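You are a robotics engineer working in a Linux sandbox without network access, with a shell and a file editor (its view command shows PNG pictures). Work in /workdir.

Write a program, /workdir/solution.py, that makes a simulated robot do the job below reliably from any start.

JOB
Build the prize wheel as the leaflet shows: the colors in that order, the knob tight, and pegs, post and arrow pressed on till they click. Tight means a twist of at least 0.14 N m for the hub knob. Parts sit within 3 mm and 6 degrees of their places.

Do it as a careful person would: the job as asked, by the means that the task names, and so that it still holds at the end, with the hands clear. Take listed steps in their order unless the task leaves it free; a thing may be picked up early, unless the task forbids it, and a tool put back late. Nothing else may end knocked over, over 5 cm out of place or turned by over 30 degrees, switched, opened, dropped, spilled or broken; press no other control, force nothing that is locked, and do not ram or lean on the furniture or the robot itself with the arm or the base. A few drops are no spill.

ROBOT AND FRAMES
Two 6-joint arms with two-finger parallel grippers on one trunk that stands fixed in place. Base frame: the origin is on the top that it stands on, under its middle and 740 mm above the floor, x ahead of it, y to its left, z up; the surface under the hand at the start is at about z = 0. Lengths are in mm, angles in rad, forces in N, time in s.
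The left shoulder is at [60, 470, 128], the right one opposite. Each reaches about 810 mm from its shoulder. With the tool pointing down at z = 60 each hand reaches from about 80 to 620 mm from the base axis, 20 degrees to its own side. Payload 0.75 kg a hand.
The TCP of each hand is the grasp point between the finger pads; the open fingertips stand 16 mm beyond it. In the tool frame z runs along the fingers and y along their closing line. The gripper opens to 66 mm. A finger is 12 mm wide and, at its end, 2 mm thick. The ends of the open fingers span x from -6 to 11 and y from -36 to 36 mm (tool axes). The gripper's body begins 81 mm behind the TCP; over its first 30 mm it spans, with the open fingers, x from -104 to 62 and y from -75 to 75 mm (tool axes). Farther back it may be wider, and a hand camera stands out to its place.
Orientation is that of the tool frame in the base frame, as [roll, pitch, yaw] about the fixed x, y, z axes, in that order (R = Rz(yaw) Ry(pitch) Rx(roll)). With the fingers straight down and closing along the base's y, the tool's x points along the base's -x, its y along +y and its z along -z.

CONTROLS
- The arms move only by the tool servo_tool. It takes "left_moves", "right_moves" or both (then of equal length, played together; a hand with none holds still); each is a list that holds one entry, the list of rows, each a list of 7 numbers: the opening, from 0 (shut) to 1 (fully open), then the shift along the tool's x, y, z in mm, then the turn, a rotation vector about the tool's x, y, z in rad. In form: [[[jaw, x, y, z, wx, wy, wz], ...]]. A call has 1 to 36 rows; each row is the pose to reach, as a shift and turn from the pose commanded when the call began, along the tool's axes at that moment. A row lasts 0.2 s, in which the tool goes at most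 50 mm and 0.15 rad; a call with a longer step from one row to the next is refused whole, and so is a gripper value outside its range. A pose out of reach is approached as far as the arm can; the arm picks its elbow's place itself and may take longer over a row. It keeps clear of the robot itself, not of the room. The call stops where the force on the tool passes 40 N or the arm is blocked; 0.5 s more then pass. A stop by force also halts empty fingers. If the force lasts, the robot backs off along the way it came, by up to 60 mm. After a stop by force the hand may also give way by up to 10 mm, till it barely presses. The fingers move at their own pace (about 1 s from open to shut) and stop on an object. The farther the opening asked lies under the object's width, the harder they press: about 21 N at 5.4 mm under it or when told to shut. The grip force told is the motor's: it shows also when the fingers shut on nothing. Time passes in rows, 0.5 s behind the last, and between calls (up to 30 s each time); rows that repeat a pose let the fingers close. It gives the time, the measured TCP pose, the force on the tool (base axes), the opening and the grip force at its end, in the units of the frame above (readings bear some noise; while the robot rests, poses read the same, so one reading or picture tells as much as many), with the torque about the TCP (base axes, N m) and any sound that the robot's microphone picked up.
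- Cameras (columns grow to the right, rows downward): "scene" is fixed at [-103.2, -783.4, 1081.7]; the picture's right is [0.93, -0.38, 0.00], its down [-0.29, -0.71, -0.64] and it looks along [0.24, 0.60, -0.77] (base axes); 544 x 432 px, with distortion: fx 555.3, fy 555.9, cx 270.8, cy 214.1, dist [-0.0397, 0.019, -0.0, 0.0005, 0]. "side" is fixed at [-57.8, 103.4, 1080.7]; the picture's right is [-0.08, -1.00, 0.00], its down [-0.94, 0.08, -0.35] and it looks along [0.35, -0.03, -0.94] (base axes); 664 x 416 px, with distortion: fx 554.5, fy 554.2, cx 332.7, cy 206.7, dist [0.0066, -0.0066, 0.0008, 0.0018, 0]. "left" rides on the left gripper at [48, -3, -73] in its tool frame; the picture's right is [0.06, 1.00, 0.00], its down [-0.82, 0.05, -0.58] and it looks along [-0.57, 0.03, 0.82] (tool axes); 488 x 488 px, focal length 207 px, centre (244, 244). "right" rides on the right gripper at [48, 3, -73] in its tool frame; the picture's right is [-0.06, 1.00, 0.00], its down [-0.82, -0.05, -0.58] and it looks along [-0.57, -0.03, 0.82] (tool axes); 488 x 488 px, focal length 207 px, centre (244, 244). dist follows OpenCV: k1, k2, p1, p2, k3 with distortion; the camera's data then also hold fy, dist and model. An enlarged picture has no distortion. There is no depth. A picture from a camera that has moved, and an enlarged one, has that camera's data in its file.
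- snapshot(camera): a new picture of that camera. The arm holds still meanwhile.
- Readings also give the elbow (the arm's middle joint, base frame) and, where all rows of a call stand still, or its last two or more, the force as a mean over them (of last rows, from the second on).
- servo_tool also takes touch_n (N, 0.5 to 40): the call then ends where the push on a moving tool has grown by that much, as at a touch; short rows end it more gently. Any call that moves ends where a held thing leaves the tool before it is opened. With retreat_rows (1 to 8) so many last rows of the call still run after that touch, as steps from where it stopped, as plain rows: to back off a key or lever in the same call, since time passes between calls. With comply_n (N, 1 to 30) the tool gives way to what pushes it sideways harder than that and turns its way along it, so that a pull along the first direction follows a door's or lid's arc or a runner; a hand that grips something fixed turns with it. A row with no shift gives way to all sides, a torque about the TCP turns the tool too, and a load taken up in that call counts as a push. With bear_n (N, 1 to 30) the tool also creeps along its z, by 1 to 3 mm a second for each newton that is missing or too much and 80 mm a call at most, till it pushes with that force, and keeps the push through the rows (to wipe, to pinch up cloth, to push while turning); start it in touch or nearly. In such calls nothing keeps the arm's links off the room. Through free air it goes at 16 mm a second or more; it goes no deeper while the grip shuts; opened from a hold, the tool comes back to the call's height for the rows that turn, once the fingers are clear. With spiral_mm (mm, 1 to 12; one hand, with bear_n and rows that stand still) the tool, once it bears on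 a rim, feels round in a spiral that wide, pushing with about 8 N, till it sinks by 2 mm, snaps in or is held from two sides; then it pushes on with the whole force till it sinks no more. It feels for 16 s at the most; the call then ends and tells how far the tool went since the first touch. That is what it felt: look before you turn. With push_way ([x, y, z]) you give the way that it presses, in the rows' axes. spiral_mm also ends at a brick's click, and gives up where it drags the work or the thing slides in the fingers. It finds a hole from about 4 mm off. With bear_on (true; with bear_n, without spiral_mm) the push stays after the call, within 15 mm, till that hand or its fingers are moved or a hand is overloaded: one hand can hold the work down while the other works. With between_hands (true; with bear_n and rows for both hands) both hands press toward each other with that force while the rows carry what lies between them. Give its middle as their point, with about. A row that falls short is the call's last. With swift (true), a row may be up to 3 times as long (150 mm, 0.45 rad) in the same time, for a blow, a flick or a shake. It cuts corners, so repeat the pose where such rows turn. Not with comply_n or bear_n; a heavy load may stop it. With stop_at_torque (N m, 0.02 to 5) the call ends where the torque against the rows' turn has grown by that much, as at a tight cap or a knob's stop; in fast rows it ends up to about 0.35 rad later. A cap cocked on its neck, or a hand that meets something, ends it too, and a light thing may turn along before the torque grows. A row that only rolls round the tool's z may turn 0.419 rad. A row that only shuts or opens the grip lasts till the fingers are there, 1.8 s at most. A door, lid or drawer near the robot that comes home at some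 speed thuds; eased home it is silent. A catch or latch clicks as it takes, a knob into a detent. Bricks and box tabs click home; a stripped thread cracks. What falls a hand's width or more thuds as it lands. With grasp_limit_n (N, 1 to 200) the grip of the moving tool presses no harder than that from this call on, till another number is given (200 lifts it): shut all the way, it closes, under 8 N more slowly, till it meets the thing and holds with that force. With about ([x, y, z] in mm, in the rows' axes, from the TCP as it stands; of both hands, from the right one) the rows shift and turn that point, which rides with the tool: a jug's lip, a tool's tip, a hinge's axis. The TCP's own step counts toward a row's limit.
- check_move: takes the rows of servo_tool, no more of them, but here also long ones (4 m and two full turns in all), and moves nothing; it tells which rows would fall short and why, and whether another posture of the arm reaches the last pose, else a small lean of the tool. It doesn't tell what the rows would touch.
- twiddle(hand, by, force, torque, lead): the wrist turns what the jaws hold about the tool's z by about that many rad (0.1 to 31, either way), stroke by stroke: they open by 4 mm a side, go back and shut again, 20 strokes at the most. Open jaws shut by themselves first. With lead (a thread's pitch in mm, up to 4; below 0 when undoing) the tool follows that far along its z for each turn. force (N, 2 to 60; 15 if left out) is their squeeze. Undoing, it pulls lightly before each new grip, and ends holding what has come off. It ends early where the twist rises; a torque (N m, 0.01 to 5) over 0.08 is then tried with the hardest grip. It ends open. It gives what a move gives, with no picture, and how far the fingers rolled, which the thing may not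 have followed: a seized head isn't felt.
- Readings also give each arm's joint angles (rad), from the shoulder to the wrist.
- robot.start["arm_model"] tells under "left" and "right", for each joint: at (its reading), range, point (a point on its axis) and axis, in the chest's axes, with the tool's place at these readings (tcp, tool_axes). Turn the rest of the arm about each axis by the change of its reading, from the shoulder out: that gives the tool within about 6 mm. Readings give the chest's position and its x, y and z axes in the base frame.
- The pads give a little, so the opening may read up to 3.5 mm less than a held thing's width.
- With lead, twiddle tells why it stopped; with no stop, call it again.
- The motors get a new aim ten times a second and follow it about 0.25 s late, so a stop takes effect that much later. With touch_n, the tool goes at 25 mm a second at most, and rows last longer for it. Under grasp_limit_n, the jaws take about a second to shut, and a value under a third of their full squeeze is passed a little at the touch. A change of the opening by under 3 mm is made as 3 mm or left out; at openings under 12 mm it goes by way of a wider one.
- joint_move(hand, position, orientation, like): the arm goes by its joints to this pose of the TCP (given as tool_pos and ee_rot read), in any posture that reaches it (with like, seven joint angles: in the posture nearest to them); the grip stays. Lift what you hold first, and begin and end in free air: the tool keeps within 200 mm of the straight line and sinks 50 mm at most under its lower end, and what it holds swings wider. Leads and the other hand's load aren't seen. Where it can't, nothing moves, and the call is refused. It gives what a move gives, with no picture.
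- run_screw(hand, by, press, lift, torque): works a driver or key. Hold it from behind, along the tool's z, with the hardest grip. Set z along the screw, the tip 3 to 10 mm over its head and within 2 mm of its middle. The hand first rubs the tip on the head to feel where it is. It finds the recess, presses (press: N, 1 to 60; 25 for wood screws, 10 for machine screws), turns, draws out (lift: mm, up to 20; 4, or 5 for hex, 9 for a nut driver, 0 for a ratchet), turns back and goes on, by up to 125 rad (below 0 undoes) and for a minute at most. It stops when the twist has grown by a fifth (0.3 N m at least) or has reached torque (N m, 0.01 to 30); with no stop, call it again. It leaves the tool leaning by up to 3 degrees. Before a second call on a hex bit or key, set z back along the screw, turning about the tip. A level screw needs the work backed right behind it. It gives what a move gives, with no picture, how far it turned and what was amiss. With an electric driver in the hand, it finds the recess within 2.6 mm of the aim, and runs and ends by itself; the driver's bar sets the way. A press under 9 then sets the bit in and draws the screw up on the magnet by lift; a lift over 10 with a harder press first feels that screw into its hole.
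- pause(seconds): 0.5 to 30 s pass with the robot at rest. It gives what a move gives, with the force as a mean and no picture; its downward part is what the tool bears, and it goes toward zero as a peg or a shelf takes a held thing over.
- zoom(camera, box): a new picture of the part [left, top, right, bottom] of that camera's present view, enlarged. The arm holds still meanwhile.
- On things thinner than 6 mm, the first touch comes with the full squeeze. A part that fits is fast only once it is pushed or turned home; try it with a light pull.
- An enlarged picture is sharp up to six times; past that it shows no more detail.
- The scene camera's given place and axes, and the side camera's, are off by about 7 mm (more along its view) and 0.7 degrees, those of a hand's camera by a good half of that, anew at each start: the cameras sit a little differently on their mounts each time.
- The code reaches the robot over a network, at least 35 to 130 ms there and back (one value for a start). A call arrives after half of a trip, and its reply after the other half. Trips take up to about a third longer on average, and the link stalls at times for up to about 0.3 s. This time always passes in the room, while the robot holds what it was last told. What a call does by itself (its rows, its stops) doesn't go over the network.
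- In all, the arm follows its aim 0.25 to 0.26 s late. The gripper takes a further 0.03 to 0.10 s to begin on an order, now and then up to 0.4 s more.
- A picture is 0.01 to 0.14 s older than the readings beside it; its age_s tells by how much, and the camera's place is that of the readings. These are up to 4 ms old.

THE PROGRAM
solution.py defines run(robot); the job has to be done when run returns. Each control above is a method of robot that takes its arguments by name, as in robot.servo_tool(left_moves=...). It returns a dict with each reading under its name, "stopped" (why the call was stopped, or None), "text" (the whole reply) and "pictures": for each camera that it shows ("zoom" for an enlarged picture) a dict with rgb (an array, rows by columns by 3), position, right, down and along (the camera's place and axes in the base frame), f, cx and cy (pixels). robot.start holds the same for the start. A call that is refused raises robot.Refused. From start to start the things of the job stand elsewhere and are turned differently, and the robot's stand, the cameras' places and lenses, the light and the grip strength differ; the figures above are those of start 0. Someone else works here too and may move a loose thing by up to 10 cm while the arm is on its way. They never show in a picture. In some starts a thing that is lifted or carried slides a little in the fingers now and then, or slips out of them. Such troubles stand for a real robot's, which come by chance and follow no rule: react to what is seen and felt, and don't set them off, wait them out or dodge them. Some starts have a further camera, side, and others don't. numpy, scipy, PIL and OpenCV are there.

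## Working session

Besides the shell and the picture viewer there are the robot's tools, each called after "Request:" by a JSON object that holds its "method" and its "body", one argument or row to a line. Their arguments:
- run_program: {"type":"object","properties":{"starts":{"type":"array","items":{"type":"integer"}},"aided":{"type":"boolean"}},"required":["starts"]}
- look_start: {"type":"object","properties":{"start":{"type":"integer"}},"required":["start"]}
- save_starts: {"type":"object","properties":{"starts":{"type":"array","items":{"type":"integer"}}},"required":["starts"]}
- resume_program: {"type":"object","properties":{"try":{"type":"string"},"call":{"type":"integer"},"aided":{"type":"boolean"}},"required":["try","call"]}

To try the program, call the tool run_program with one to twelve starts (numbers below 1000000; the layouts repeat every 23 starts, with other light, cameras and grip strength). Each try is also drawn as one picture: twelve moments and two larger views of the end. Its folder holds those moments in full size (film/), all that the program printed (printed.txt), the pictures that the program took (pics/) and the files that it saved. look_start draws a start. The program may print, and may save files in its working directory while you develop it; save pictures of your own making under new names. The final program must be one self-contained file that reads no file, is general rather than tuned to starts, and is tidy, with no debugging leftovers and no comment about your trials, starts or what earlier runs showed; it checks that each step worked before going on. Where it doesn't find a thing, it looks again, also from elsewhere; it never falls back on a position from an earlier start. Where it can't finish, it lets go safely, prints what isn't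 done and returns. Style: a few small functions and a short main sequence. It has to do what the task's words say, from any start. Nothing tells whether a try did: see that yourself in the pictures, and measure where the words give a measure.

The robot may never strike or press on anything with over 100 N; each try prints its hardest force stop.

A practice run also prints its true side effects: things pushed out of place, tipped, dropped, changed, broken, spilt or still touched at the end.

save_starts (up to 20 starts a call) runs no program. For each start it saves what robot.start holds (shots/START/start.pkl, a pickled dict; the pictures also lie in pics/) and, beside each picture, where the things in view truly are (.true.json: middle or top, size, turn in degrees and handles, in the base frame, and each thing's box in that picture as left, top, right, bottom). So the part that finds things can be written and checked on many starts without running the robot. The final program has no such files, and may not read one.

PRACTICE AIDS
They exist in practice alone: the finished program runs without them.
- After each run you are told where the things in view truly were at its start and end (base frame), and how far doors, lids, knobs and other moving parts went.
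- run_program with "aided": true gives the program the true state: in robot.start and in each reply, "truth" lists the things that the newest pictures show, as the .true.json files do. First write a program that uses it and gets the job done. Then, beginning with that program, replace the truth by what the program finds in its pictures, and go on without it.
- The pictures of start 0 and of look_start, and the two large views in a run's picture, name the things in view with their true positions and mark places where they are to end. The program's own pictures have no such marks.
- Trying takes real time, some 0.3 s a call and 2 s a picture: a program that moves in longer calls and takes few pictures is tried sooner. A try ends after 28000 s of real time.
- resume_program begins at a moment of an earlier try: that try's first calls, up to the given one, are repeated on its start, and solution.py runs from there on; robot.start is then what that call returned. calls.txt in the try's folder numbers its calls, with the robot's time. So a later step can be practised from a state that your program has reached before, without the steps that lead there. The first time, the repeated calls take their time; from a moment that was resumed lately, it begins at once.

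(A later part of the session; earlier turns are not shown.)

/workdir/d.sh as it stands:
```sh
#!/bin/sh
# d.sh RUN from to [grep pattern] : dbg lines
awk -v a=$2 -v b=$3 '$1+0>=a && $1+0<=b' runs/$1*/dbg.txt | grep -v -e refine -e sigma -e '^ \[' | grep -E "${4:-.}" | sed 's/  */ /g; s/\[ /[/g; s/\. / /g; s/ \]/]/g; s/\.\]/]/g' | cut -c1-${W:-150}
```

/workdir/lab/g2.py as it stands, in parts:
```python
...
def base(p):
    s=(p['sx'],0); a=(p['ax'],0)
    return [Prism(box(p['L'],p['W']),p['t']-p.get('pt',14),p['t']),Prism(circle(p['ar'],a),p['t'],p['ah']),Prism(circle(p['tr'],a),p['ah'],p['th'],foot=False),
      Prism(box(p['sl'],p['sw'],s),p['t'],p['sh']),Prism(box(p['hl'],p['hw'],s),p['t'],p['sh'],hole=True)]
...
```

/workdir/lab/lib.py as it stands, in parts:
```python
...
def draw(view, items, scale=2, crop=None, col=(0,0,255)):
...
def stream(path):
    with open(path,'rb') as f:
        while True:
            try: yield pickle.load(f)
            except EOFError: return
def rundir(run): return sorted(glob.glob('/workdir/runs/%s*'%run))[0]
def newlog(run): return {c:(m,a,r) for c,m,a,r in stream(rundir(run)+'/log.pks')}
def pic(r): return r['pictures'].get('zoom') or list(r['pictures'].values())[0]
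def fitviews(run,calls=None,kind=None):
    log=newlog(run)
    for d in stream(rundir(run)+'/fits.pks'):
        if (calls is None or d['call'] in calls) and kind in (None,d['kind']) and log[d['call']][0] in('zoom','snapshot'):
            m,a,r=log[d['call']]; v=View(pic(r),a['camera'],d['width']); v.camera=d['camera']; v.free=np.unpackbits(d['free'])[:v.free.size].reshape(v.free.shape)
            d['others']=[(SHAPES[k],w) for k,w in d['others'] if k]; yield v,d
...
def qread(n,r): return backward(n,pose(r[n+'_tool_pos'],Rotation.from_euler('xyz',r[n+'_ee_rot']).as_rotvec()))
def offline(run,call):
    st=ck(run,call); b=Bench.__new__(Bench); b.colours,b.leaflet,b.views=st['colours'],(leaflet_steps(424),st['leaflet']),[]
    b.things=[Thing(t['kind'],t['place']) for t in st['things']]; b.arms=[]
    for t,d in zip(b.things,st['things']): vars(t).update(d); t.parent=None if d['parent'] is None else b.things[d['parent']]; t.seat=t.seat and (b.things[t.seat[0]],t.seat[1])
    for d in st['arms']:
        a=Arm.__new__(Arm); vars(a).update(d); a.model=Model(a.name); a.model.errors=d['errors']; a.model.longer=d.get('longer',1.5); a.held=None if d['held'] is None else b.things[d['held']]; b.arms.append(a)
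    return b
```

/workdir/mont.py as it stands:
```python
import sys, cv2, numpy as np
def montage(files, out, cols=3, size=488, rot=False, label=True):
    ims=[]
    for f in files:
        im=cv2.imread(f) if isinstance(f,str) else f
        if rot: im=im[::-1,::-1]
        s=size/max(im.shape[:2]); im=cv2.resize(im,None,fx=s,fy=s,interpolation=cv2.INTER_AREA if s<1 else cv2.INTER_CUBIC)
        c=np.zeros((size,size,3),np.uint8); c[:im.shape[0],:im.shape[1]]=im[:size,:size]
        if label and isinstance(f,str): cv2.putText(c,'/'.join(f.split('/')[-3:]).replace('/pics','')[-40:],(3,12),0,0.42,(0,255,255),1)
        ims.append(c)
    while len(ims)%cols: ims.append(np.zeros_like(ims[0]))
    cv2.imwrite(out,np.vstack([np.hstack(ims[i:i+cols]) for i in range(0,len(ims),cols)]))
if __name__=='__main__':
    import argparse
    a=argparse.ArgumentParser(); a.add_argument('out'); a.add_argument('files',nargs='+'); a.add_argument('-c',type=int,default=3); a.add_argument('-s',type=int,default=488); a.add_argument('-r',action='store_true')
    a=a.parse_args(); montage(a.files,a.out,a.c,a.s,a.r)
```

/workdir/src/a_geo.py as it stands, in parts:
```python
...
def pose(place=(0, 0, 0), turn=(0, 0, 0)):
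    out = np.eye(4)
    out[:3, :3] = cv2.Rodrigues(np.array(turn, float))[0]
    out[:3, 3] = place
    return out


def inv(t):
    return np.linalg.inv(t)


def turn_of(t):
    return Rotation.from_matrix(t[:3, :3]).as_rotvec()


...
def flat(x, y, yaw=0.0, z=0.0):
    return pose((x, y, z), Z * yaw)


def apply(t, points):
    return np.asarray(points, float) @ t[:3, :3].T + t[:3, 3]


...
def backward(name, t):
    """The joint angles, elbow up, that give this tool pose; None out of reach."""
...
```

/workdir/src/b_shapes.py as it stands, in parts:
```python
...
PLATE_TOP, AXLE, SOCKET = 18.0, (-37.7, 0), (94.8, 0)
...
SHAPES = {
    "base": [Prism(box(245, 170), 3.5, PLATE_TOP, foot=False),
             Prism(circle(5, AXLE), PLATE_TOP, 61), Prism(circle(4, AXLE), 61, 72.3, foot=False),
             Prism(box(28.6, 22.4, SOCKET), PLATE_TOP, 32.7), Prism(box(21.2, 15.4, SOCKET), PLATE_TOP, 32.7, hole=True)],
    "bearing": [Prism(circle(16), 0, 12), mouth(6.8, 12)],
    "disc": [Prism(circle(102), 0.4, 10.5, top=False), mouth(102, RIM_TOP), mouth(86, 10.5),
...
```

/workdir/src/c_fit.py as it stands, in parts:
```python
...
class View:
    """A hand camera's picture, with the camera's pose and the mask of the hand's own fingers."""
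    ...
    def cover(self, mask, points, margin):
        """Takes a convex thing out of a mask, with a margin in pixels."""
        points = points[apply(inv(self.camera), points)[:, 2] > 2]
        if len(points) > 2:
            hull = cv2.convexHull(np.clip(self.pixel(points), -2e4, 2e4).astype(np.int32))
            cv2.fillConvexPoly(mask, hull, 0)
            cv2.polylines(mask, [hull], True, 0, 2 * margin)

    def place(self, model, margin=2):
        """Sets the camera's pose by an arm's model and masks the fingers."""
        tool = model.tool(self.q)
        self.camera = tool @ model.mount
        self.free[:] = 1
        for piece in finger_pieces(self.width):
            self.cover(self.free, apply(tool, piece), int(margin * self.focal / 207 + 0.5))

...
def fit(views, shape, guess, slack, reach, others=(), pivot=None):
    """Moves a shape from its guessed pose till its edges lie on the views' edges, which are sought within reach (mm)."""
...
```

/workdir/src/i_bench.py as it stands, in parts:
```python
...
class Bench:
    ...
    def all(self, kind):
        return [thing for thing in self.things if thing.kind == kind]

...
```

View /workdir/tmp/a.png

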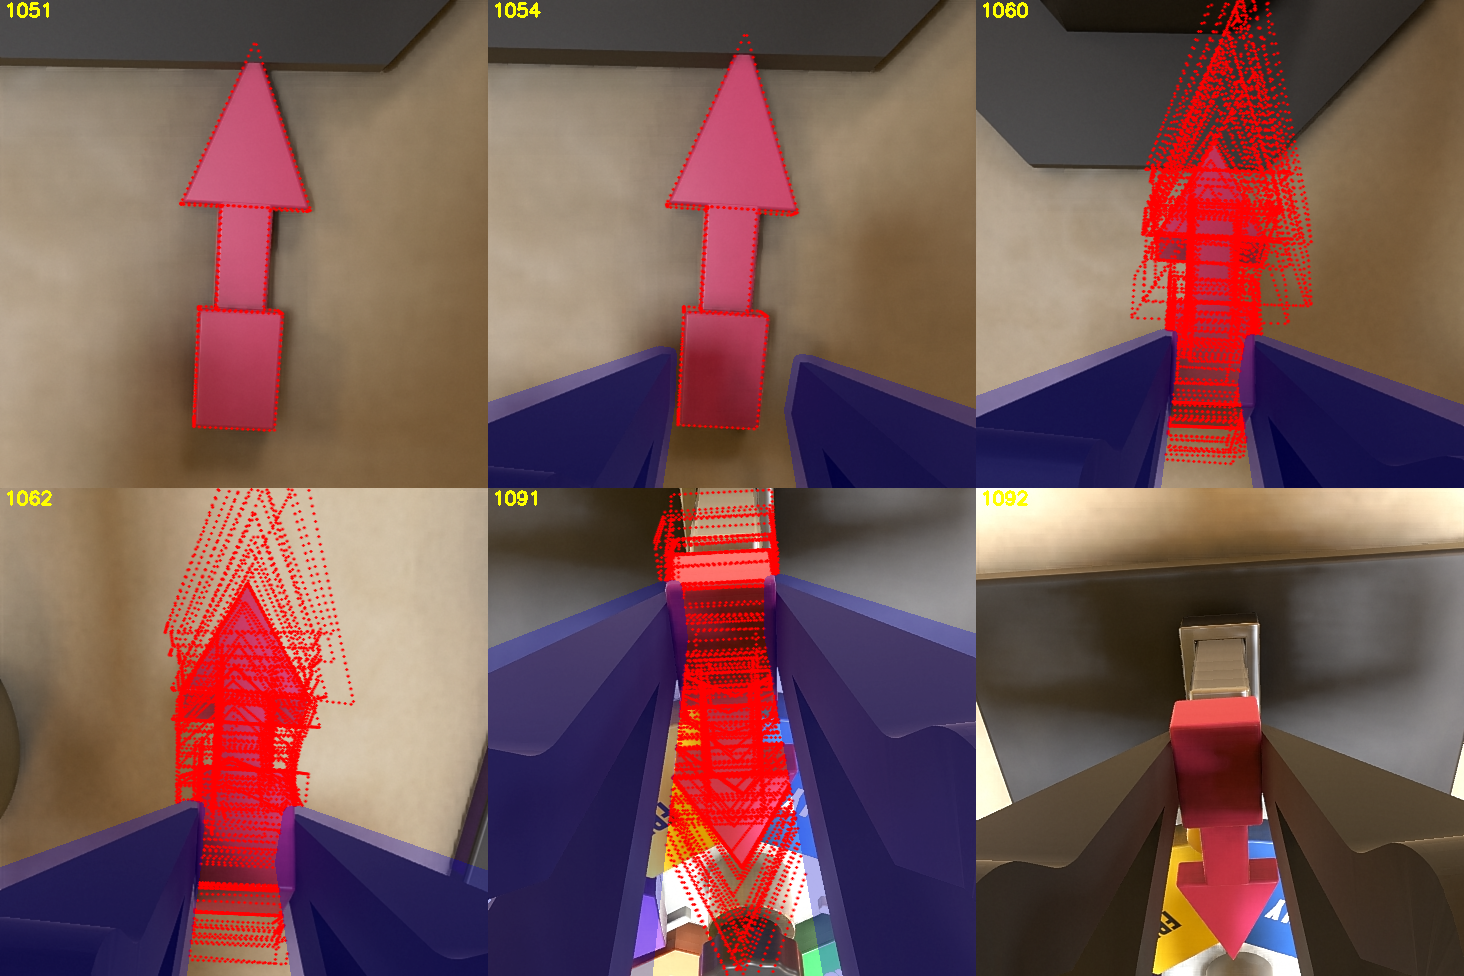

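```bash
cd /workdir; for r in 037_start9 037_start8 037_start0 036_start2 036_start4 036_start6; do echo == $r; a=$(grep -n 'plan post' runs/$r*/dbg.txt | tail -1 | awk -F: '{print $2}' | awk '{print $1}'); W=130 ./d.sh $r $a 2000 'plan|hold|push|RETRY|snap|locate' | awk '/push/{p[++n]=$0; next} {if(n){print p[1]; if(n>1)print p[n]; n=0}; print}' | awk '/hold|locate/{h[$2]=$0; next} /push/&&h["hold"]{print h["hold"]; print h["locate"]; h["hold"]=""} {print}'; done
```

```text
== 037_start9
 975 plan post right 0 0.2 
 991 hold post 119 0.98 [0.28 0.38 -0.44 -0 0 -0] 12.7 
 992 locate base 232 0.86 [0.04 -0.14 -0.57 -0 -0 -0]
1009 push 3 [-1.12 0.67 14.7] [-7.7, -9.9, 4.9]
1011 push 9 [-0.9 0.67 14.5] [4.3, 5.2, 16.9]
1012 RETRY post
1017 hold post 132 0.99 [0.49 0.43 -0.34 -0 0.01 -0] 12.7 
1018 locate base 242 0.9 [-0.03 -0 -0.44 -0 -0 -0]
1031 push 3 [-0.85 0.97 14.46] [-11.8, -14.7, 1.6]
1033 push 9 [-0.49 1.03 14.16] [-3.9, -4.2, 10.4]
1034 RETRY post
1039 hold post 124 0.98 [0.55 0.37 -0.27 0 0.01 -0.01] 12.7 
1040 locate base 242 0.89 [0.05 -0.16 -0.61 -0 -0 -0]
1049 push 3 [0.31 -1.19 14.35] [-0.3, -0.7, 7.5]
1051 push 9 [0.39 -1.14 14.34] [-11.2, -12.7, 7.3]
1052 RETRY post
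1057 hold post 117 0.91 [0.65 0.42 -0.17 -0 0.01 -0.01] 12.7 
1058 locate base 248 0.9 [0.03 -0.2 -0.48 -0 -0 -0]
1062 push 3 [1.23 -0.84 15.7] [-0.6, -0.9, 7.2]
1064 push 9 [1.26 -0.83 15.67] [-9.0, -9.0, 8.3]
1065 RETRY post
1070 hold post 116 0.9 [0.86 0.54 -0.63 -0 0.01 -0] 12.7 
1071 locate base 246 0.9 [-0.01 0.17 -0.6 -0 0 0]
1089 push 3 [0.03 1.76 11.68] [2.6, 3.3, 5.6]
1092 push 12 [-0.11 1.99 3.25] [7.5, 9.0, 16.6]
1093 TEXT servo_tool heard: snap
1093 push 15 [-0.08 2.07 2.35] [1.0, 3.0, 14.7]
1111 plan arrow left 24 5.1 ('RELAY', array([135 , -22.57]))
1132 plan arrow right 0 0.7 
1150 hold arrow 202 0.87 [0.11 0.27 -0.28 -0 -0.01 -0.01] 15.5 
1151 locate base 260 0.96 [0.09 -0.09 -0.58 -0 -0 -0]
1156 push 3 [0.24 0.02 7.99] [3.6, 5.3, 11.6]
1158 push 9 [0.45 0.17 7.77] [8.0, 8.8, 19.0]
1159 RETRY arrow
1164 hold arrow 200 0.87 [0.16 0.28 -0.4 -0 -0.01 -0.01] 15.5 
1165 locate base 262 0.96 [0.06 0 -0.61 -0 -0.01 -0]
1176 push 3 [0.63 0.9 2.3] [-0.2, 0.7, 5.4]
1179 push 12 [0.7 1.12 1.48] [-3.2, -4.6, 12.9]
1180 TEXT servo_tool heard: snap
1180 push 15 [0.82 0.55 0.66] [-5.8, -6.9, 13.6]
== 037_start8
1024 plan post left 14 0.1 
1044 hold post 139 1.0 [0.26 0.08 0.1 -0 -0.01 0] 12.8 
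1045 locate base 248 0.97 [0.12 0.2 -0.65 -0 0 0]
1065 push 3 [0.6 0.7 5.31] [-8.3, 10.4, 1.1]
1068 push 12 [1.04 1.02 1.65] [1.2, -2.1, 15.9]
1069 TEXT servo_tool heard: snap
1069 push 15 [1.09 0.86 0.85] [5.1, -5.5, 17.4]
1072 plan arrow left 21 0.8 
1091 hold arrow 193 0.96 [-0.13 0.28 0.33 0 -0.01 0] 15.5 
1092 locate base 140 0.99 [-0.08 -0.3 -0.57 0 -0 -0]
1095 push 3 [-0.3 0.15 8.49] [-3.4, 3.6, 5.3]
1098 push 12 [-1.2 -0.17 1.97] [-8.0, 10.1, 10.5]
1099 TEXT servo_tool heard: snap
1099 push 15 [-0.89 0.13 0.77] [-8.6, 10.2, 11.3]
== 037_start0
 973 plan post left 24 2.0 
 992 hold post 181 0.99 [0.17 1.24 0.35 -0.01 0 -0.01] 19.2 
 993 locate base 124 1.0 [-0.01 0.1 -0.12 0 -0 0]
1006 push 3 [0.24 0.9 13.26] [-0.5, 3.0, 4.7]
1010 push 15 [-0.43 -0.05 1.29] [1.1, -0.4, 14.6]
1011 TEXT servo_tool heard: snap
1011 push 18 [-0.15 0.08 0.48] [1.8, -6.0, 17.6]
1049 plan arrow left 24 5.0 ('RELAY', array([135 , -22.57]))
1066 plan arrow right 0 0.6 
1075 plan arrow right 0 0.6 
1091 hold arrow 195 0.89 [-1.43 0.14 -0.85 -0 0 -0.01] 15.6 
1092 locate base 254 0.91 [0 -0.39 -0.92 -0 -0 -0]
1096 push 3 [0.08 -0.48 9.64] [-2.9, -7.1, 6.0]
1098 push 9 [0.06 -0.61 9.62] [5.3, 7.8, 18.1]
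1099 RETRY arrow
1104 hold arrow 193 0.87 [-1.38 0.09 -0.94 -0 0 -0.01] 15.6 
1105 locate base 258 0.91 [-0.02 -0.24 -0.94 -0 -0 -0]
1109 push 3 [0.99 -0.55 9.09] [-2.1, -3.7, 4.7]
1114 push 18 [0.91 -0.1 2.85] [-2.6, -6.7, 16.0]
1115 TEXT servo_tool heard: snap
1115 push 21 [1.09 -0.17 1.93] [2.0, 0.6, 20.1]
== 036_start2
== 036_start4
== 036_start6
 928 plan post left 21 0.9 
 948 hold post 138 0.94 [0.04 0.16 0.3 -0 0.01 -0.02] 19.1
 949 locate base 164 0.95 [0.15 0.49 -0.44 -0 0 -0]
 959 push 3 [-0.55 -0.99 13.13] [7.0, -13.5, 11.9]
 961 push 9 [-0.36 -0.89 12.82] [-1.4, 3.3, 12.4]
 962 RETRY post
 964 hold post 144 0.99 [-0.17 -0.25 0.01 0 -0 0.02] 19.1
 965 locate base 170 0.97 [0.08 0.07 -0.48 -0 0 -0]
 977 push 3 [0.35 0.24 14.06] [2.9, -6.5, 11.7]
 979 push 9 [0.41 0.2 13.97] [-0.1, 2.3, 12.8]
 980 RETRY post
 982 hold post 144 0.99 [0.03 0.04 -0.05 -0 0 -0.01] 19.1
 983 locate base 166 0.96 [-0.2 0.01 -0.41 -0 0 -0]
 987 push 3 [0.44 0.98 14.06] [-3.1, 5.1, 6.1]
 989 push 9 [0.44 0.98 13.96] [2.4, -5.0, 16.0]
 990 RETRY post
 992 hold post 138 0.93 [0.11 0.11 0.2 0 0.01 -0.03] 19.1
 993 locate base 177 0.99 [0.06 0.07 -0.31 -0 -0 0]
 999 push 3 [-1.25 -0.44 13.12] [-4.5, 8.6, 3.2]
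1001 push 9 [-0.53 -0.99 12.41] [4.0, -10.6, 15.6]
1002 RETRY post
1004 hold post 138 0.96 [0.08 0.15 -0.76 -0.01 -0.01 0.02] 19.1
1005 locate base 166 0.96 [0.08 -0.22 -0.08 -0 -0 0]
1024 push 3 [-0.65 -0.92 9.43] [-5.1, 9.4, 2.1]
1027 push 12 [-1.09 -1.28 1.17] [-10.7, 18.1, 8.9]
1028 TEXT servo_tool heard: snap
1028 push 15 [-1.23 -1.27 0.9] [-3.3, 8.7, 15.2]
1055 plan arrow left 3 1.7 
```

```bash
cd /workdir/lab; cat show.py; python3 - <<'E'
from lib import *
log=newlog('037_start9')
B=offline('037_start9',None); arm=B.arms[1]
for c in range(1066,1096):
    m,a,r=log[c]
    if 'right_tool_pos' in r: print(c,m,qread('right',r)*1000//1,r['right_force'])
ims=[]
for v,d in fitviews('037_start9',[1070]): last=v,d
ims.append(cv2.resize(draw(last[0],[(SHAPES['post'],last[1]['pose'])]),(700,700)))
ims.append(cv2.resize(np.ascontiguousarray(pic(log[1071][2])['rgb'][...,::-1]),(700,700)))
cv2.imwrite('../tmp/a.png',np.hstack(ims))
E
```

```text
"""show.py run call call ... : pictures with the fitted edges"""
from lib import *
run=sys.argv[1]; calls=[int(c) for c in sys.argv[2:] if c.isdigit()]; log=newlog(run); F={}
if os.path.exists(rundir(run)+'/fits.pks'):
    for v,d in fitviews(run,calls): F.setdefault(d['call'],[]).append((v,d))
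ims=[]
for c in calls:
    if c in F and '-n' not in sys.argv:
        v=F[c][0][0]; im=draw(v,[(SHAPES[d['kind']],d['pose'],d['others']) for _,d in F[c]],1.0 if len(calls)>4 else 1.5); m=cv2.resize(v.free,im.shape[1::-1])==0; im[m]=im[m]*0.7+np.array([60,0,0])
    else: im=np.ascontiguousarray(pic(log[c][2])['rgb'][...,::-1])
    cv2.putText(im,str(c),(4,16),0,0.6,(0,255,255),2); ims.append(im)
n=len(ims); montage(ims,'/workdir/tmp/a.png',min(n,3) if n!=4 else 2,488 if n>4 or n==3 else 600)
1066 servo_tool [  891.   608.   920.    42.  1630. -1109.] [16.6, 22.1, 4.2]
1069 servo_tool [  891.   621.  1111.    46.  1423. -1110.] [-0.4, -0.4, 3.4]
1072 servo_tool [  900.   627.  1132.    33.  1398. -1112.] [4.7, 3.6, 5.7]
1073 servo_tool [  897.   629.  1130.    40.  1398. -1111.] [-4.3, -6.0, -3.9]
1074 servo_tool [  898.   627.  1133.    38.  1389. -1110.] [4.5, 7.2, 0.6]
1075 servo_tool [  897.   626.  1134.    34.  1396. -1110.] [-3.8, -4.2, -3.3]
1076 servo_tool [  897.   626.  1132.    39.  1398. -1111.] [-9.1, -11.5, -5.6]
1077 servo_tool [  897.   626.  1131.    43.  1384. -1110.] [9.0, 12.7, 1.5]
1078 servo_tool [  897.   627.  1130.    37.  1387. -1109.] [7.4, 10.9, 0.8]
1079 servo_tool [  896.   627.  1130.    39.  1398. -1110.] [2.8, 5.5, -0.4]
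1080 servo_tool [  897.   626.  1131.    38.  1401. -1109.] [-6.6, -7.0, -4.0]
1081 servo_tool [  898.   626.  1126.    38.  1404. -1108.] [0.9, -0.1, 0.5]
1082 servo_tool [  897.   626.  1126.    37.  1393. -1109.] [6.6, 8.3, 2.2]
1083 servo_tool [  897.   626.  1126.    39.  1404. -1109.] [-5.5, -7.3, -4.5]
1084 servo_tool [  897.   627.  1124.    39.  1405. -1109.] [2.5, 2.4, 0.0]
1085 servo_tool [  897.   626.  1127.    38.  1388. -1109.] [9.8, 12.6, 2.1]
1086 servo_tool [  897.   627.  1125.    39.  1398. -1109.] [4.1, 5.3, -1.0]
1087 servo_tool [  897.   626.  1126.    39.  1398. -1109.] [7.0, 9.1, 0.8]
1088 servo_tool [  897.   637.  1130.    39.  1398. -1112.] [-8.8, -10.4, 0.5]
1089 servo_tool [  897.   640.  1127.    39.  1399. -1112.] [2.6, 3.3, 5.6]
1090 servo_tool [  897.   646.  1128.    38.  1396. -1111.] [0.6, -0.8, 5.5]
1091 servo_tool [  897.   654.  1130.    39.  1391. -1110.] [10.1, 12.5, 12.2]
1092 servo_tool [  897.   654.  1130.    39.  1391. -1111.] [7.5, 9.0, 16.6]
1093 servo_tool [  897.   655.  1132.    39.  1388. -1113.] [1.0, 3.0, 14.7]
1094 servo_tool [  898.   656.  1130.    38.  1391. -1111.] [-1.1, -1.4, 2.1]
1095 servo_tool [  897.   654.  1134.    38.  1395. -1106.] [-4.8, -6.0, 1.3]
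```

View /workdir/tmp/a.png

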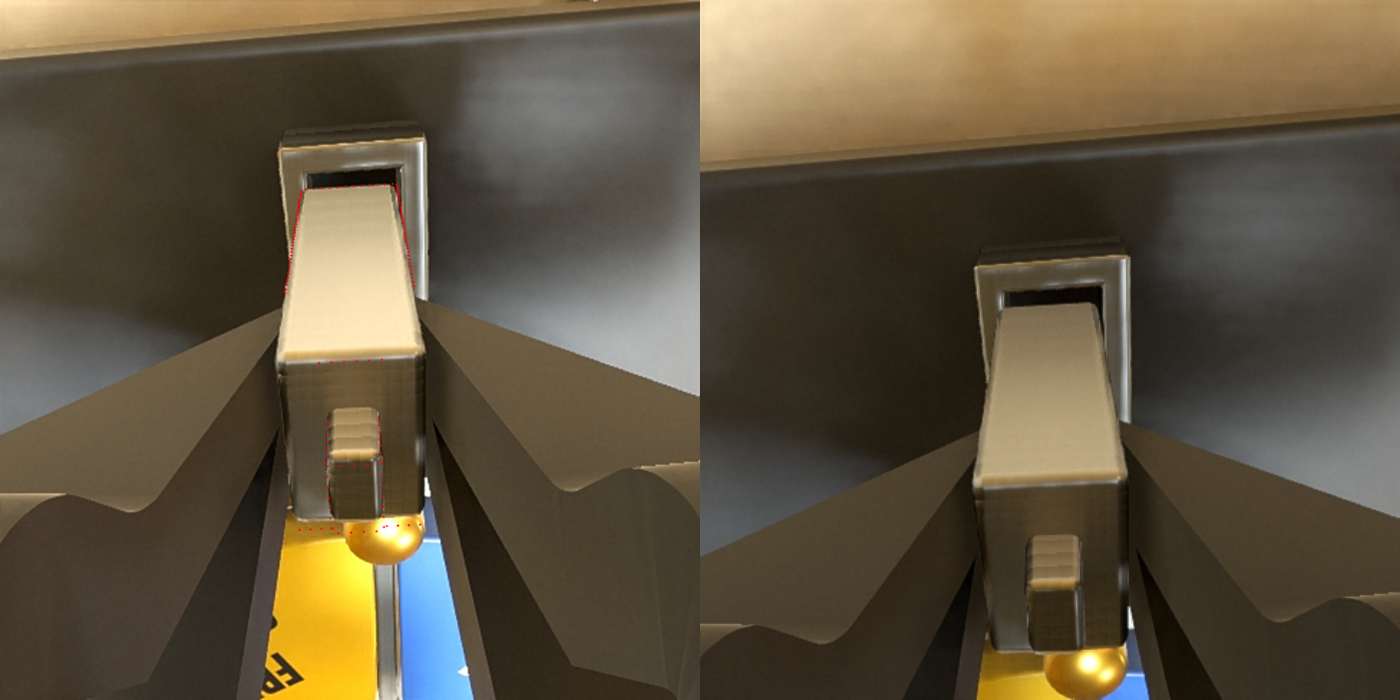

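```bash
cd /workdir/lab; cat > q1.py <<'E'
from lib import *
import lib
run,name=sys.argv[1:3]; calls=[int(c) for c in sys.argv[3:]]
log=newlog(run); cks=sorted(int(f.split('_')[-1][:-4]) for f in glob.glob(rundir(run)+'/ck_*.pkl'))
B=offline(run,min(c for c in cks if c>calls[-1])); arm=[a for a in B.arms if a.name==name][0]; base=B.all('base')[0]; ref=base.pose@flat(*SOCKET,0,18)
ims=[]
for c in calls:
    for v,d in fitviews(run,[c-1]): hv,hd=v,d
    r=log[c][2]; v=View(pic(r),name,hv.width); v.place(arm.model)
    for p in SHAPES['post']: v.cover(v.free,apply(hd['pose'],p.points),4)
    out=[]
    for sh in (SHAPES['base'],SHAPES['base'][3:],SHAPES['base'][3:4],SHAPES['base'][4:]):
        f=fit([v],sh,base.pose,(2,2,0.5,0.003,0.003,0.004),3); out.append(apply(inv(ref)@f.pose,(*SOCKET,32.7))[:2].round(1))
    print(c,*out,'post',(inv(ref)@hd['pose'])[:3,3].round(1),turn_of(inv(ref)@hd['pose']).round(2),v.q*1000//1)
    ims.append(draw(v,[(SHAPES['base'],f.pose)],1.2))
montage(ims,'/workdir/tmp/a.png',3,500)
E
python3 q1.py 037_start9 right 992 1018 1040 1058 1071; python3 q1.py 036_start6 left 949 965 983 993 1005
```

```text
992 [ 0.3 -0.2] [-0.2 -0.2] [ 0.2 -0.2] [-0.2  0. ] post [ 1.2  0.5 23.7] [ 0.02 -0.01 -3.14] [  890.   625.  1110.    44.  1422. -1115.]
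1018 [ 0.2 -0.1] [-0.3 -0.1] [-0.3 -0.1] [-0.4  0.2] post [ 1.4  0.1 25.5] [ 0.02 -0.01 -3.14] [  892.   623.  1106.    39.  1428. -1110.]
1040 [ 0.3 -0.1] [-0.2 -0.1] [-0.2 -0.1] [-0.3  0.1] post [ 1.7  0.4 26.2] [ 0.03  0.   -3.13] [  890.   620.  1110.    44.  1424. -1113.]
1058 [0.4 0.1] [-0.1  0.1] [0.2 0. ] [-0.2  0.1] post [ 0.6  1.5 25.4] [ 0.01  0.   -3.14] [  890.   625.  1105.    46.  1421. -1109.]
1071 [ 0. -0.] [-0.5 -0. ] [-0.1 -0. ] [-0.5  0.1] post [ 1.   0.5 25.1] [-0.01  0.01  3.13] [  891.   626.  1105.    45.  1424. -1108.]
949 [-0.1  0. ] [-0.2 -0.1] [-0.2  0.1] [-0.3 -0.3] post [ 0.  -1.9 23. ] [-0.    0.01  0.01] [-1081.   846.   708.   -20.  1567.  2153.]
965 [-0.2 -0.1] [-0.5  0.5] [-0.5  0.6] [-0.2 -0.2] post [-1.  -0.8 26.3] [-0.01  0.01 -0.02] [-1079.   851.   688.   -19.  1585.  2166.]
983 [-0.2 -0.2] [-0.4 -0. ] [-0.5  0.3] [-0.4 -0.4] post [-0.3  0.4 20.3] [-0.    0.01  0.01] [-1080.   853.   704.   -13.  1564.  2147.]
993 [-0.2 -0.2] [-0.3 -0.2] [-0.2  0.1] [-0.4 -0.1] post [ 1.2  1.2 24.2] [0.01 0.02 0.03] [-1079.   865.   669.   -16.  1588.  2157.]
1005 [-0. -0.] [-0.  -0.1] [-0.   0.3] [-0.4 -0.1] post [-0.1  0.1 22.3] [-0.02 -0.   -0.02] [-1075.   852.   700.   -28.  1569.  2189.]
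```

```bash
cd /workdir/lab; cat > q2.py <<'E'
from lib import *
def aims(run,name):
    aim=None
    for c,m,a,r in stream(rundir(run)+'/log.pks'):
        if m=='joint_move' and a['hand']==name: aim=pose(a['position'],Rotation.from_euler('xyz',a['orientation']).as_rotvec())
        elif m=='servo_tool' and name+'_moves' in a:
            rows=a[name+'_moves'][0]; aim=aim@pose(rows[-1][1:4],rows[-1][4:]); yield c,len(rows),backward(name,aim),qread(name,r),r
if __name__=='__main__':
    run,name,a,b=sys.argv[1],sys.argv[2],int(sys.argv[3]),int(sys.argv[4]); p=None
    for c,n,qa,q,r in aims(run,name):
        if a<=c<=b and p: print(c,n,'dcmd',((qa-p[0])*1000).round(1)[:5],'dq',((q-p[1])*1000).round(1)[:5],'q-cmd',((q-qa)*1000).round(1)[:5],r['clock'])
        p=qa,q
E
python3 q2.py 037_start9 right 1072 1090; python3 q2.py 037_start0 left 932 957
```

```text
1072 6 dcmd [  9.5   8.6  14.4 -11.6 -19.7] dq [  8.3   5.8  21.  -13.5 -24.4] q-cmd [-0.1  5.5  1.6 -3.3  3.2] 1601.1
1073 2 dcmd [ -2.7 -20.8  -7.    3.   -2.4] dq [-2.   2.5 -1.5  7.3 -0.2] q-cmd [ 0.6 28.8  7.1  1.   5.5] 1602.0
1074 2 dcmd [-0.   0.   0.  -3.8 -2.3] dq [ 0.3 -2.5  2.9 -2.2 -9.4] q-cmd [ 0.9 26.4  9.9  2.6 -1.6] 1603.0
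1075 2 dcmd [ 0.   0.   0.  -0.9  6.5] dq [-0.7 -0.3  0.9 -4.1  7. ] q-cmd [ 0.2 26.  10.9 -0.6 -1. ] 1604.0
1076 2 dcmd [ 0.  -0.   0.   7.3 -7.1] dq [-0.  -0.1 -2.   5.4  1.7] q-cmd [ 0.2 25.9  8.8 -2.5  7.8] 1605.0
1077 2 dcmd [-0.   0.  -0.   0.  -3.3] dq [ -0.    0.1  -0.6   3.2 -13.5] q-cmd [ 0.2 26.   8.2  0.8 -2.4] 1605.9
1078 2 dcmd [ 0.  -0.   0.  -7.  11.6] dq [-0.   0.6 -0.8 -5.5  2.9] q-cmd [  0.1  26.6   7.4   2.3 -11.1] 1606.9
1079 2 dcmd [ 0.   0.  -0.   4.7  6.4] dq [-0.8  0.1 -0.1  2.2 11.2] q-cmd [-0.7 26.8  7.3 -0.2 -6.3] 1607.9
1080 2 dcmd [ 0.  -0.   0.   0.9 -6.1] dq [ 0.9 -1.1  0.9 -0.9  2.8] q-cmd [ 0.2 25.7  8.2 -2.1  2.6] 1608.9
1081 2 dcmd [-0.   0.   0.  -0.  -5.5] dq [ 0.6  0.2 -4.8 -0.9  2.8] q-cmd [ 0.8 25.9  3.4 -3.  10.9] 1609.8
1082 2 dcmd [-0.   0.  -0.   0.  -3.8] dq [ -0.7  -0.1  -0.9  -0.5 -11. ] q-cmd [ 0.1 25.8  2.5 -3.4  3.7] 1610.8
1083 2 dcmd [-0.   0.   0.   1.2  9.4] dq [ 0.3 -0.2  0.4  2.3 10.9] q-cmd [ 0.4 25.6  2.9 -2.4  5.1] 1611.8
1084 2 dcmd [ 0.   0.   0.  -4.5 -6.9] dq [-0.2  0.7 -1.6 -0.   0.9] q-cmd [ 0.2 26.3  1.3  2.2 13. ] 1612.8
1085 2 dcmd [ 0.   0.   0.   0.  -2.7] dq [ -0.4  -0.9   3.1  -1.8 -17. ] q-cmd [-0.2 25.5  4.4  0.4 -1.3] 1613.7
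1086 2 dcmd [ 0.   0.  -0.   4.9 12. ] dq [ 0.2  1.1 -2.2  1.3 10.5] q-cmd [ 0.  26.5  2.3 -3.1 -2.8] 1614.7
1087 2 dcmd [-0.   0.   0.   0.   1.7] dq [ 0.  -0.6  1.   0.  -0.4] q-cmd [ 0.  26.   3.2 -3.1 -5. ] 1615.7
1088 9 dcmd [ 0.  36.7  0.  -1.9 -1.8] dq [ 0.2 10.3  3.3  0.  -0.1] q-cmd [ 0.2 -0.4  6.6 -1.3 -3.3] 1618.0
1089 4 dcmd [ 0.   0.7  2.9 -0.3 -0.2] dq [-0.   3.1 -2.3 -0.   1.5] q-cmd [ 0.2  1.9  1.3 -0.9 -1.6] 1619.4
1090 4 dcmd [ 0.   7.6  2.9 -0.3 -0.2] dq [ 0.1  6.   0.3 -0.4 -2.8] q-cmd [ 0.3  0.3 -1.2 -1.  -4.1] 1620.8
932 6 dcmd [  0.5  19.9 -19.1  -2.6   2.5] dq [ 1.9 19.9 -8.3 -6.4  0.2] q-cmd [-0.5  5.9  9.4  9.9 -2.6] 1584.0
933 2 dcmd [ -2.7 -21.4   7.   -6.6   8.7] dq [-0.4 -1.2  0.7 -4.   8.4] q-cmd [ 1.7 26.1  3.1 12.5 -2.9] 1584.9
934 2 dcmd [ 0.   0.  -0.  -3.4 -6.1] dq [-0.3  0.1 -1.   0.   0.2] q-cmd [ 1.4 26.2  2.1 15.9  3.4] 1585.9
935 2 dcmd [-0.   0.   0.  -2.3 -2.3] dq [-0.1  0.3  0.8 -8.4 -7.9] q-cmd [ 1.3 26.5  3.   9.7 -2.2] 1586.9
936 2 dcmd [ 0.  -0.   0.   8.   7.1] dq [-0.1 -0.8  1.9  0.4  0.9] q-cmd [ 1.3 25.7  4.9  2.2 -8.5] 1587.9
937 2 dcmd [-0.   0.  -0.   4.   1.5] dq [ 0.   0.9 -1.3  0.6  1.8] q-cmd [ 1.3 26.6  3.6 -1.2 -8.1] 1588.9
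938 2 dcmd [ 0.   0.  -0.   3.7  1. ] dq [-0.1 -0.4  0.8 10.3  2.4] q-cmd [ 1.2 26.2  4.4  5.4 -6.6] 1589.9
939 2 dcmd [ 0.  -0.   0.  -7.8 -5.4] dq [-0.1 -0.8  1.5 -3.5 -1.2] q-cmd [ 1.1 25.4  5.9  9.6 -2.4] 1590.9
940 2 dcmd [ 0.  -0.   0.  -1.5 -1.9] dq [ 0.4  0.3 -0.9  0.2  0.6] q-cmd [ 1.5 25.7  5.  11.3  0.1] 1591.8
941 2 dcmd [-0.   0.  -0.  -2.5 -1.4] dq [-0.1  0.2 -0.3 -5.  -2.6] q-cmd [ 1.4 26.   4.7  8.8 -1.2] 1592.8
942 2 dcmd [0.  0.  0.  5.4 4.5] dq [-0.3  0.   0.3 -0.1 -0.4] q-cmd [ 1.1 26.   5.   3.3 -6. ] 1593.8
943 2 dcmd [-0.   0.  -0.   2.6  0. ] dq [-0.1 -0.6  6.7 -0.5 -0.9] q-cmd [ 1.  25.4 11.7  0.2 -6.9] 1594.8
944 2 dcmd [ 0.   0.   0.   2.1 -7.2] dq [-0.   1.1 -2.4  0.7  2.3] q-cmd [ 1.  26.5  9.2 -1.2  2.6] 1595.8
945 2 dcmd [ 0.  -0.   0.   2.2 -3.7] dq [-0.4 -1.4 -0.3 11.1 -1.9] q-cmd [ 0.6 25.1  9.   7.7  4.4] 1596.8
946 2 dcmd [-0.   0.  -0.  -9.1 -2.6] dq [ 0.5  0.4 -1.  -5.  -2.9] q-cmd [ 1.  25.5  8.  11.8  4.1] 1597.7
947 2 dcmd [-0.   0.   0.  -2.7  4.6] dq [-0.1 -2.2  3.4 -1.  -3.5] q-cmd [ 0.9 23.3 11.4 13.5 -4. ] 1598.7
948 2 dcmd [ 0.   0.  -0.  -2.3  1.2] dq [-0.3  3.3 -7.9 -1.1  3.8] q-cmd [ 0.6 26.6  3.5 14.6 -1.4] 1599.7
949 2 dcmd [0.  0.  0.  4.6 3.3] dq [-0.2 -0.2 -0.7  0.1  0.4] q-cmd [ 0.4 26.4  2.9 10.1 -4.3] 1600.7
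950 2 dcmd [0.  0.  0.  1.5 3.3] dq [ 0.3  0.1  1.  -2.   0.2] q-cmd [ 0.7 26.5  3.8  6.5 -7.4] 1601.7
951 2 dcmd [-0.   0.  -0.   2.1  2.8] dq [-0.5  0.4 -1.7  1.1  6.3] q-cmd [ 0.3 26.9  2.1  5.6 -3.9] 1602.6
952 2 dcmd [-0.   0.   0.   3.  -4.9] dq [ 0.1 -0.7  0.9 -0.  -0.1] q-cmd [ 0.3 26.2  3.   2.6  0.9] 1603.6
953 2 dcmd [ 0.  -0.  -0.   2.7 -1.8] dq [-0.2  0.2 -0.4 -0.  -0. ] q-cmd [ 0.2 26.4  2.6 -0.1  2.7] 1604.6
954 2 dcmd [-0.   0.   0.   3.2 -1.7] dq [ 0.1 -1.7  2.7  7.7 -1.7] q-cmd [ 0.2 24.7  5.3  4.4  2.6] 1605.6
955 2 dcmd [ 0.   0.  -0.  -7.2 -2.3] dq [-0.1 -0.5  3.3 -3.6 -9.7] q-cmd [ 0.1 24.2  8.6  8.  -4.7] 1606.6
956 2 dcmd [ 0.  -0.   0.  -1.1  6.7] dq [ 0.3  0.9 -0.7 -3.8  1.6] q-cmd [ 0.4 25.1  7.9  5.3 -9.8] 1607.6
957 9 dcmd [-0.  37.1  0.   2.  -1.7] dq [ 0.5 12.8  0.1 -2.   2.7] q-cmd [ 0.9  0.8  8.   1.3 -5.4] 1610.0
```

```bash
cd /workdir; for r in runs/037* runs/036*; do grep hover $r/dbg.txt | awk '{printf "%s ", $3}'; echo; done
```

```text
0 1 1 1 3 3 3 1 1 0 0 0 0 0 2 10 3 0 2 1 1 1 3 1 1 1 0 2 7 1 2 4 2 0 1 0 1 4 1 1 3 23 2 10 1 1 1 1 
1 2 4 4 4 1 3 7 3 1 0 0 0 0 0 1 0 0 1 1 0 
5 2 1 11 1 3 1 2 2 1 1 0 2 0 1 4 4 0 1 2 1 2 6 4 2 2 0 5 3 5 0 16 5 2 2 0 1 2 3 3 1 12 3 17 4 0 
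2 11 1 6 1 1 0 0 0 0 0 1 0 2 12 2 2 2 0 2 2 3 0 2 1 0 1 10 1 1 2 4 1 1 1 1 7 2 3 1 0 14 10 6 1 15 4 1 2 8 
2 6 1 7 3 0 0 0 0 0 0 0 0 1 4 2 0 3 2 1 0 2 6 3 2 2 1 7 2 1 1 1 0 1 1 2 1 1 0 2 
2 8 1 2 11 3 2 0 0 0 0 1 0 1 5 1 4 2 5 3 2 7 1 1 3 4 6 0 5 1 1 1 1 2 2 1 4 2 13 2 0 11 1 1 1 8 14 0 2 3 8 
2 3 0 1 2 1 1 1 0 0 0 0 0 4 12 9 1 5 2 2 3 6 1 0 0 2 1 3 1 17 3 23 3 1 10 2 11 0 2 1 0 1 6 3 7 9 1 3 16 2 
1 3 2 1 2 1 3 1 1 1 
```

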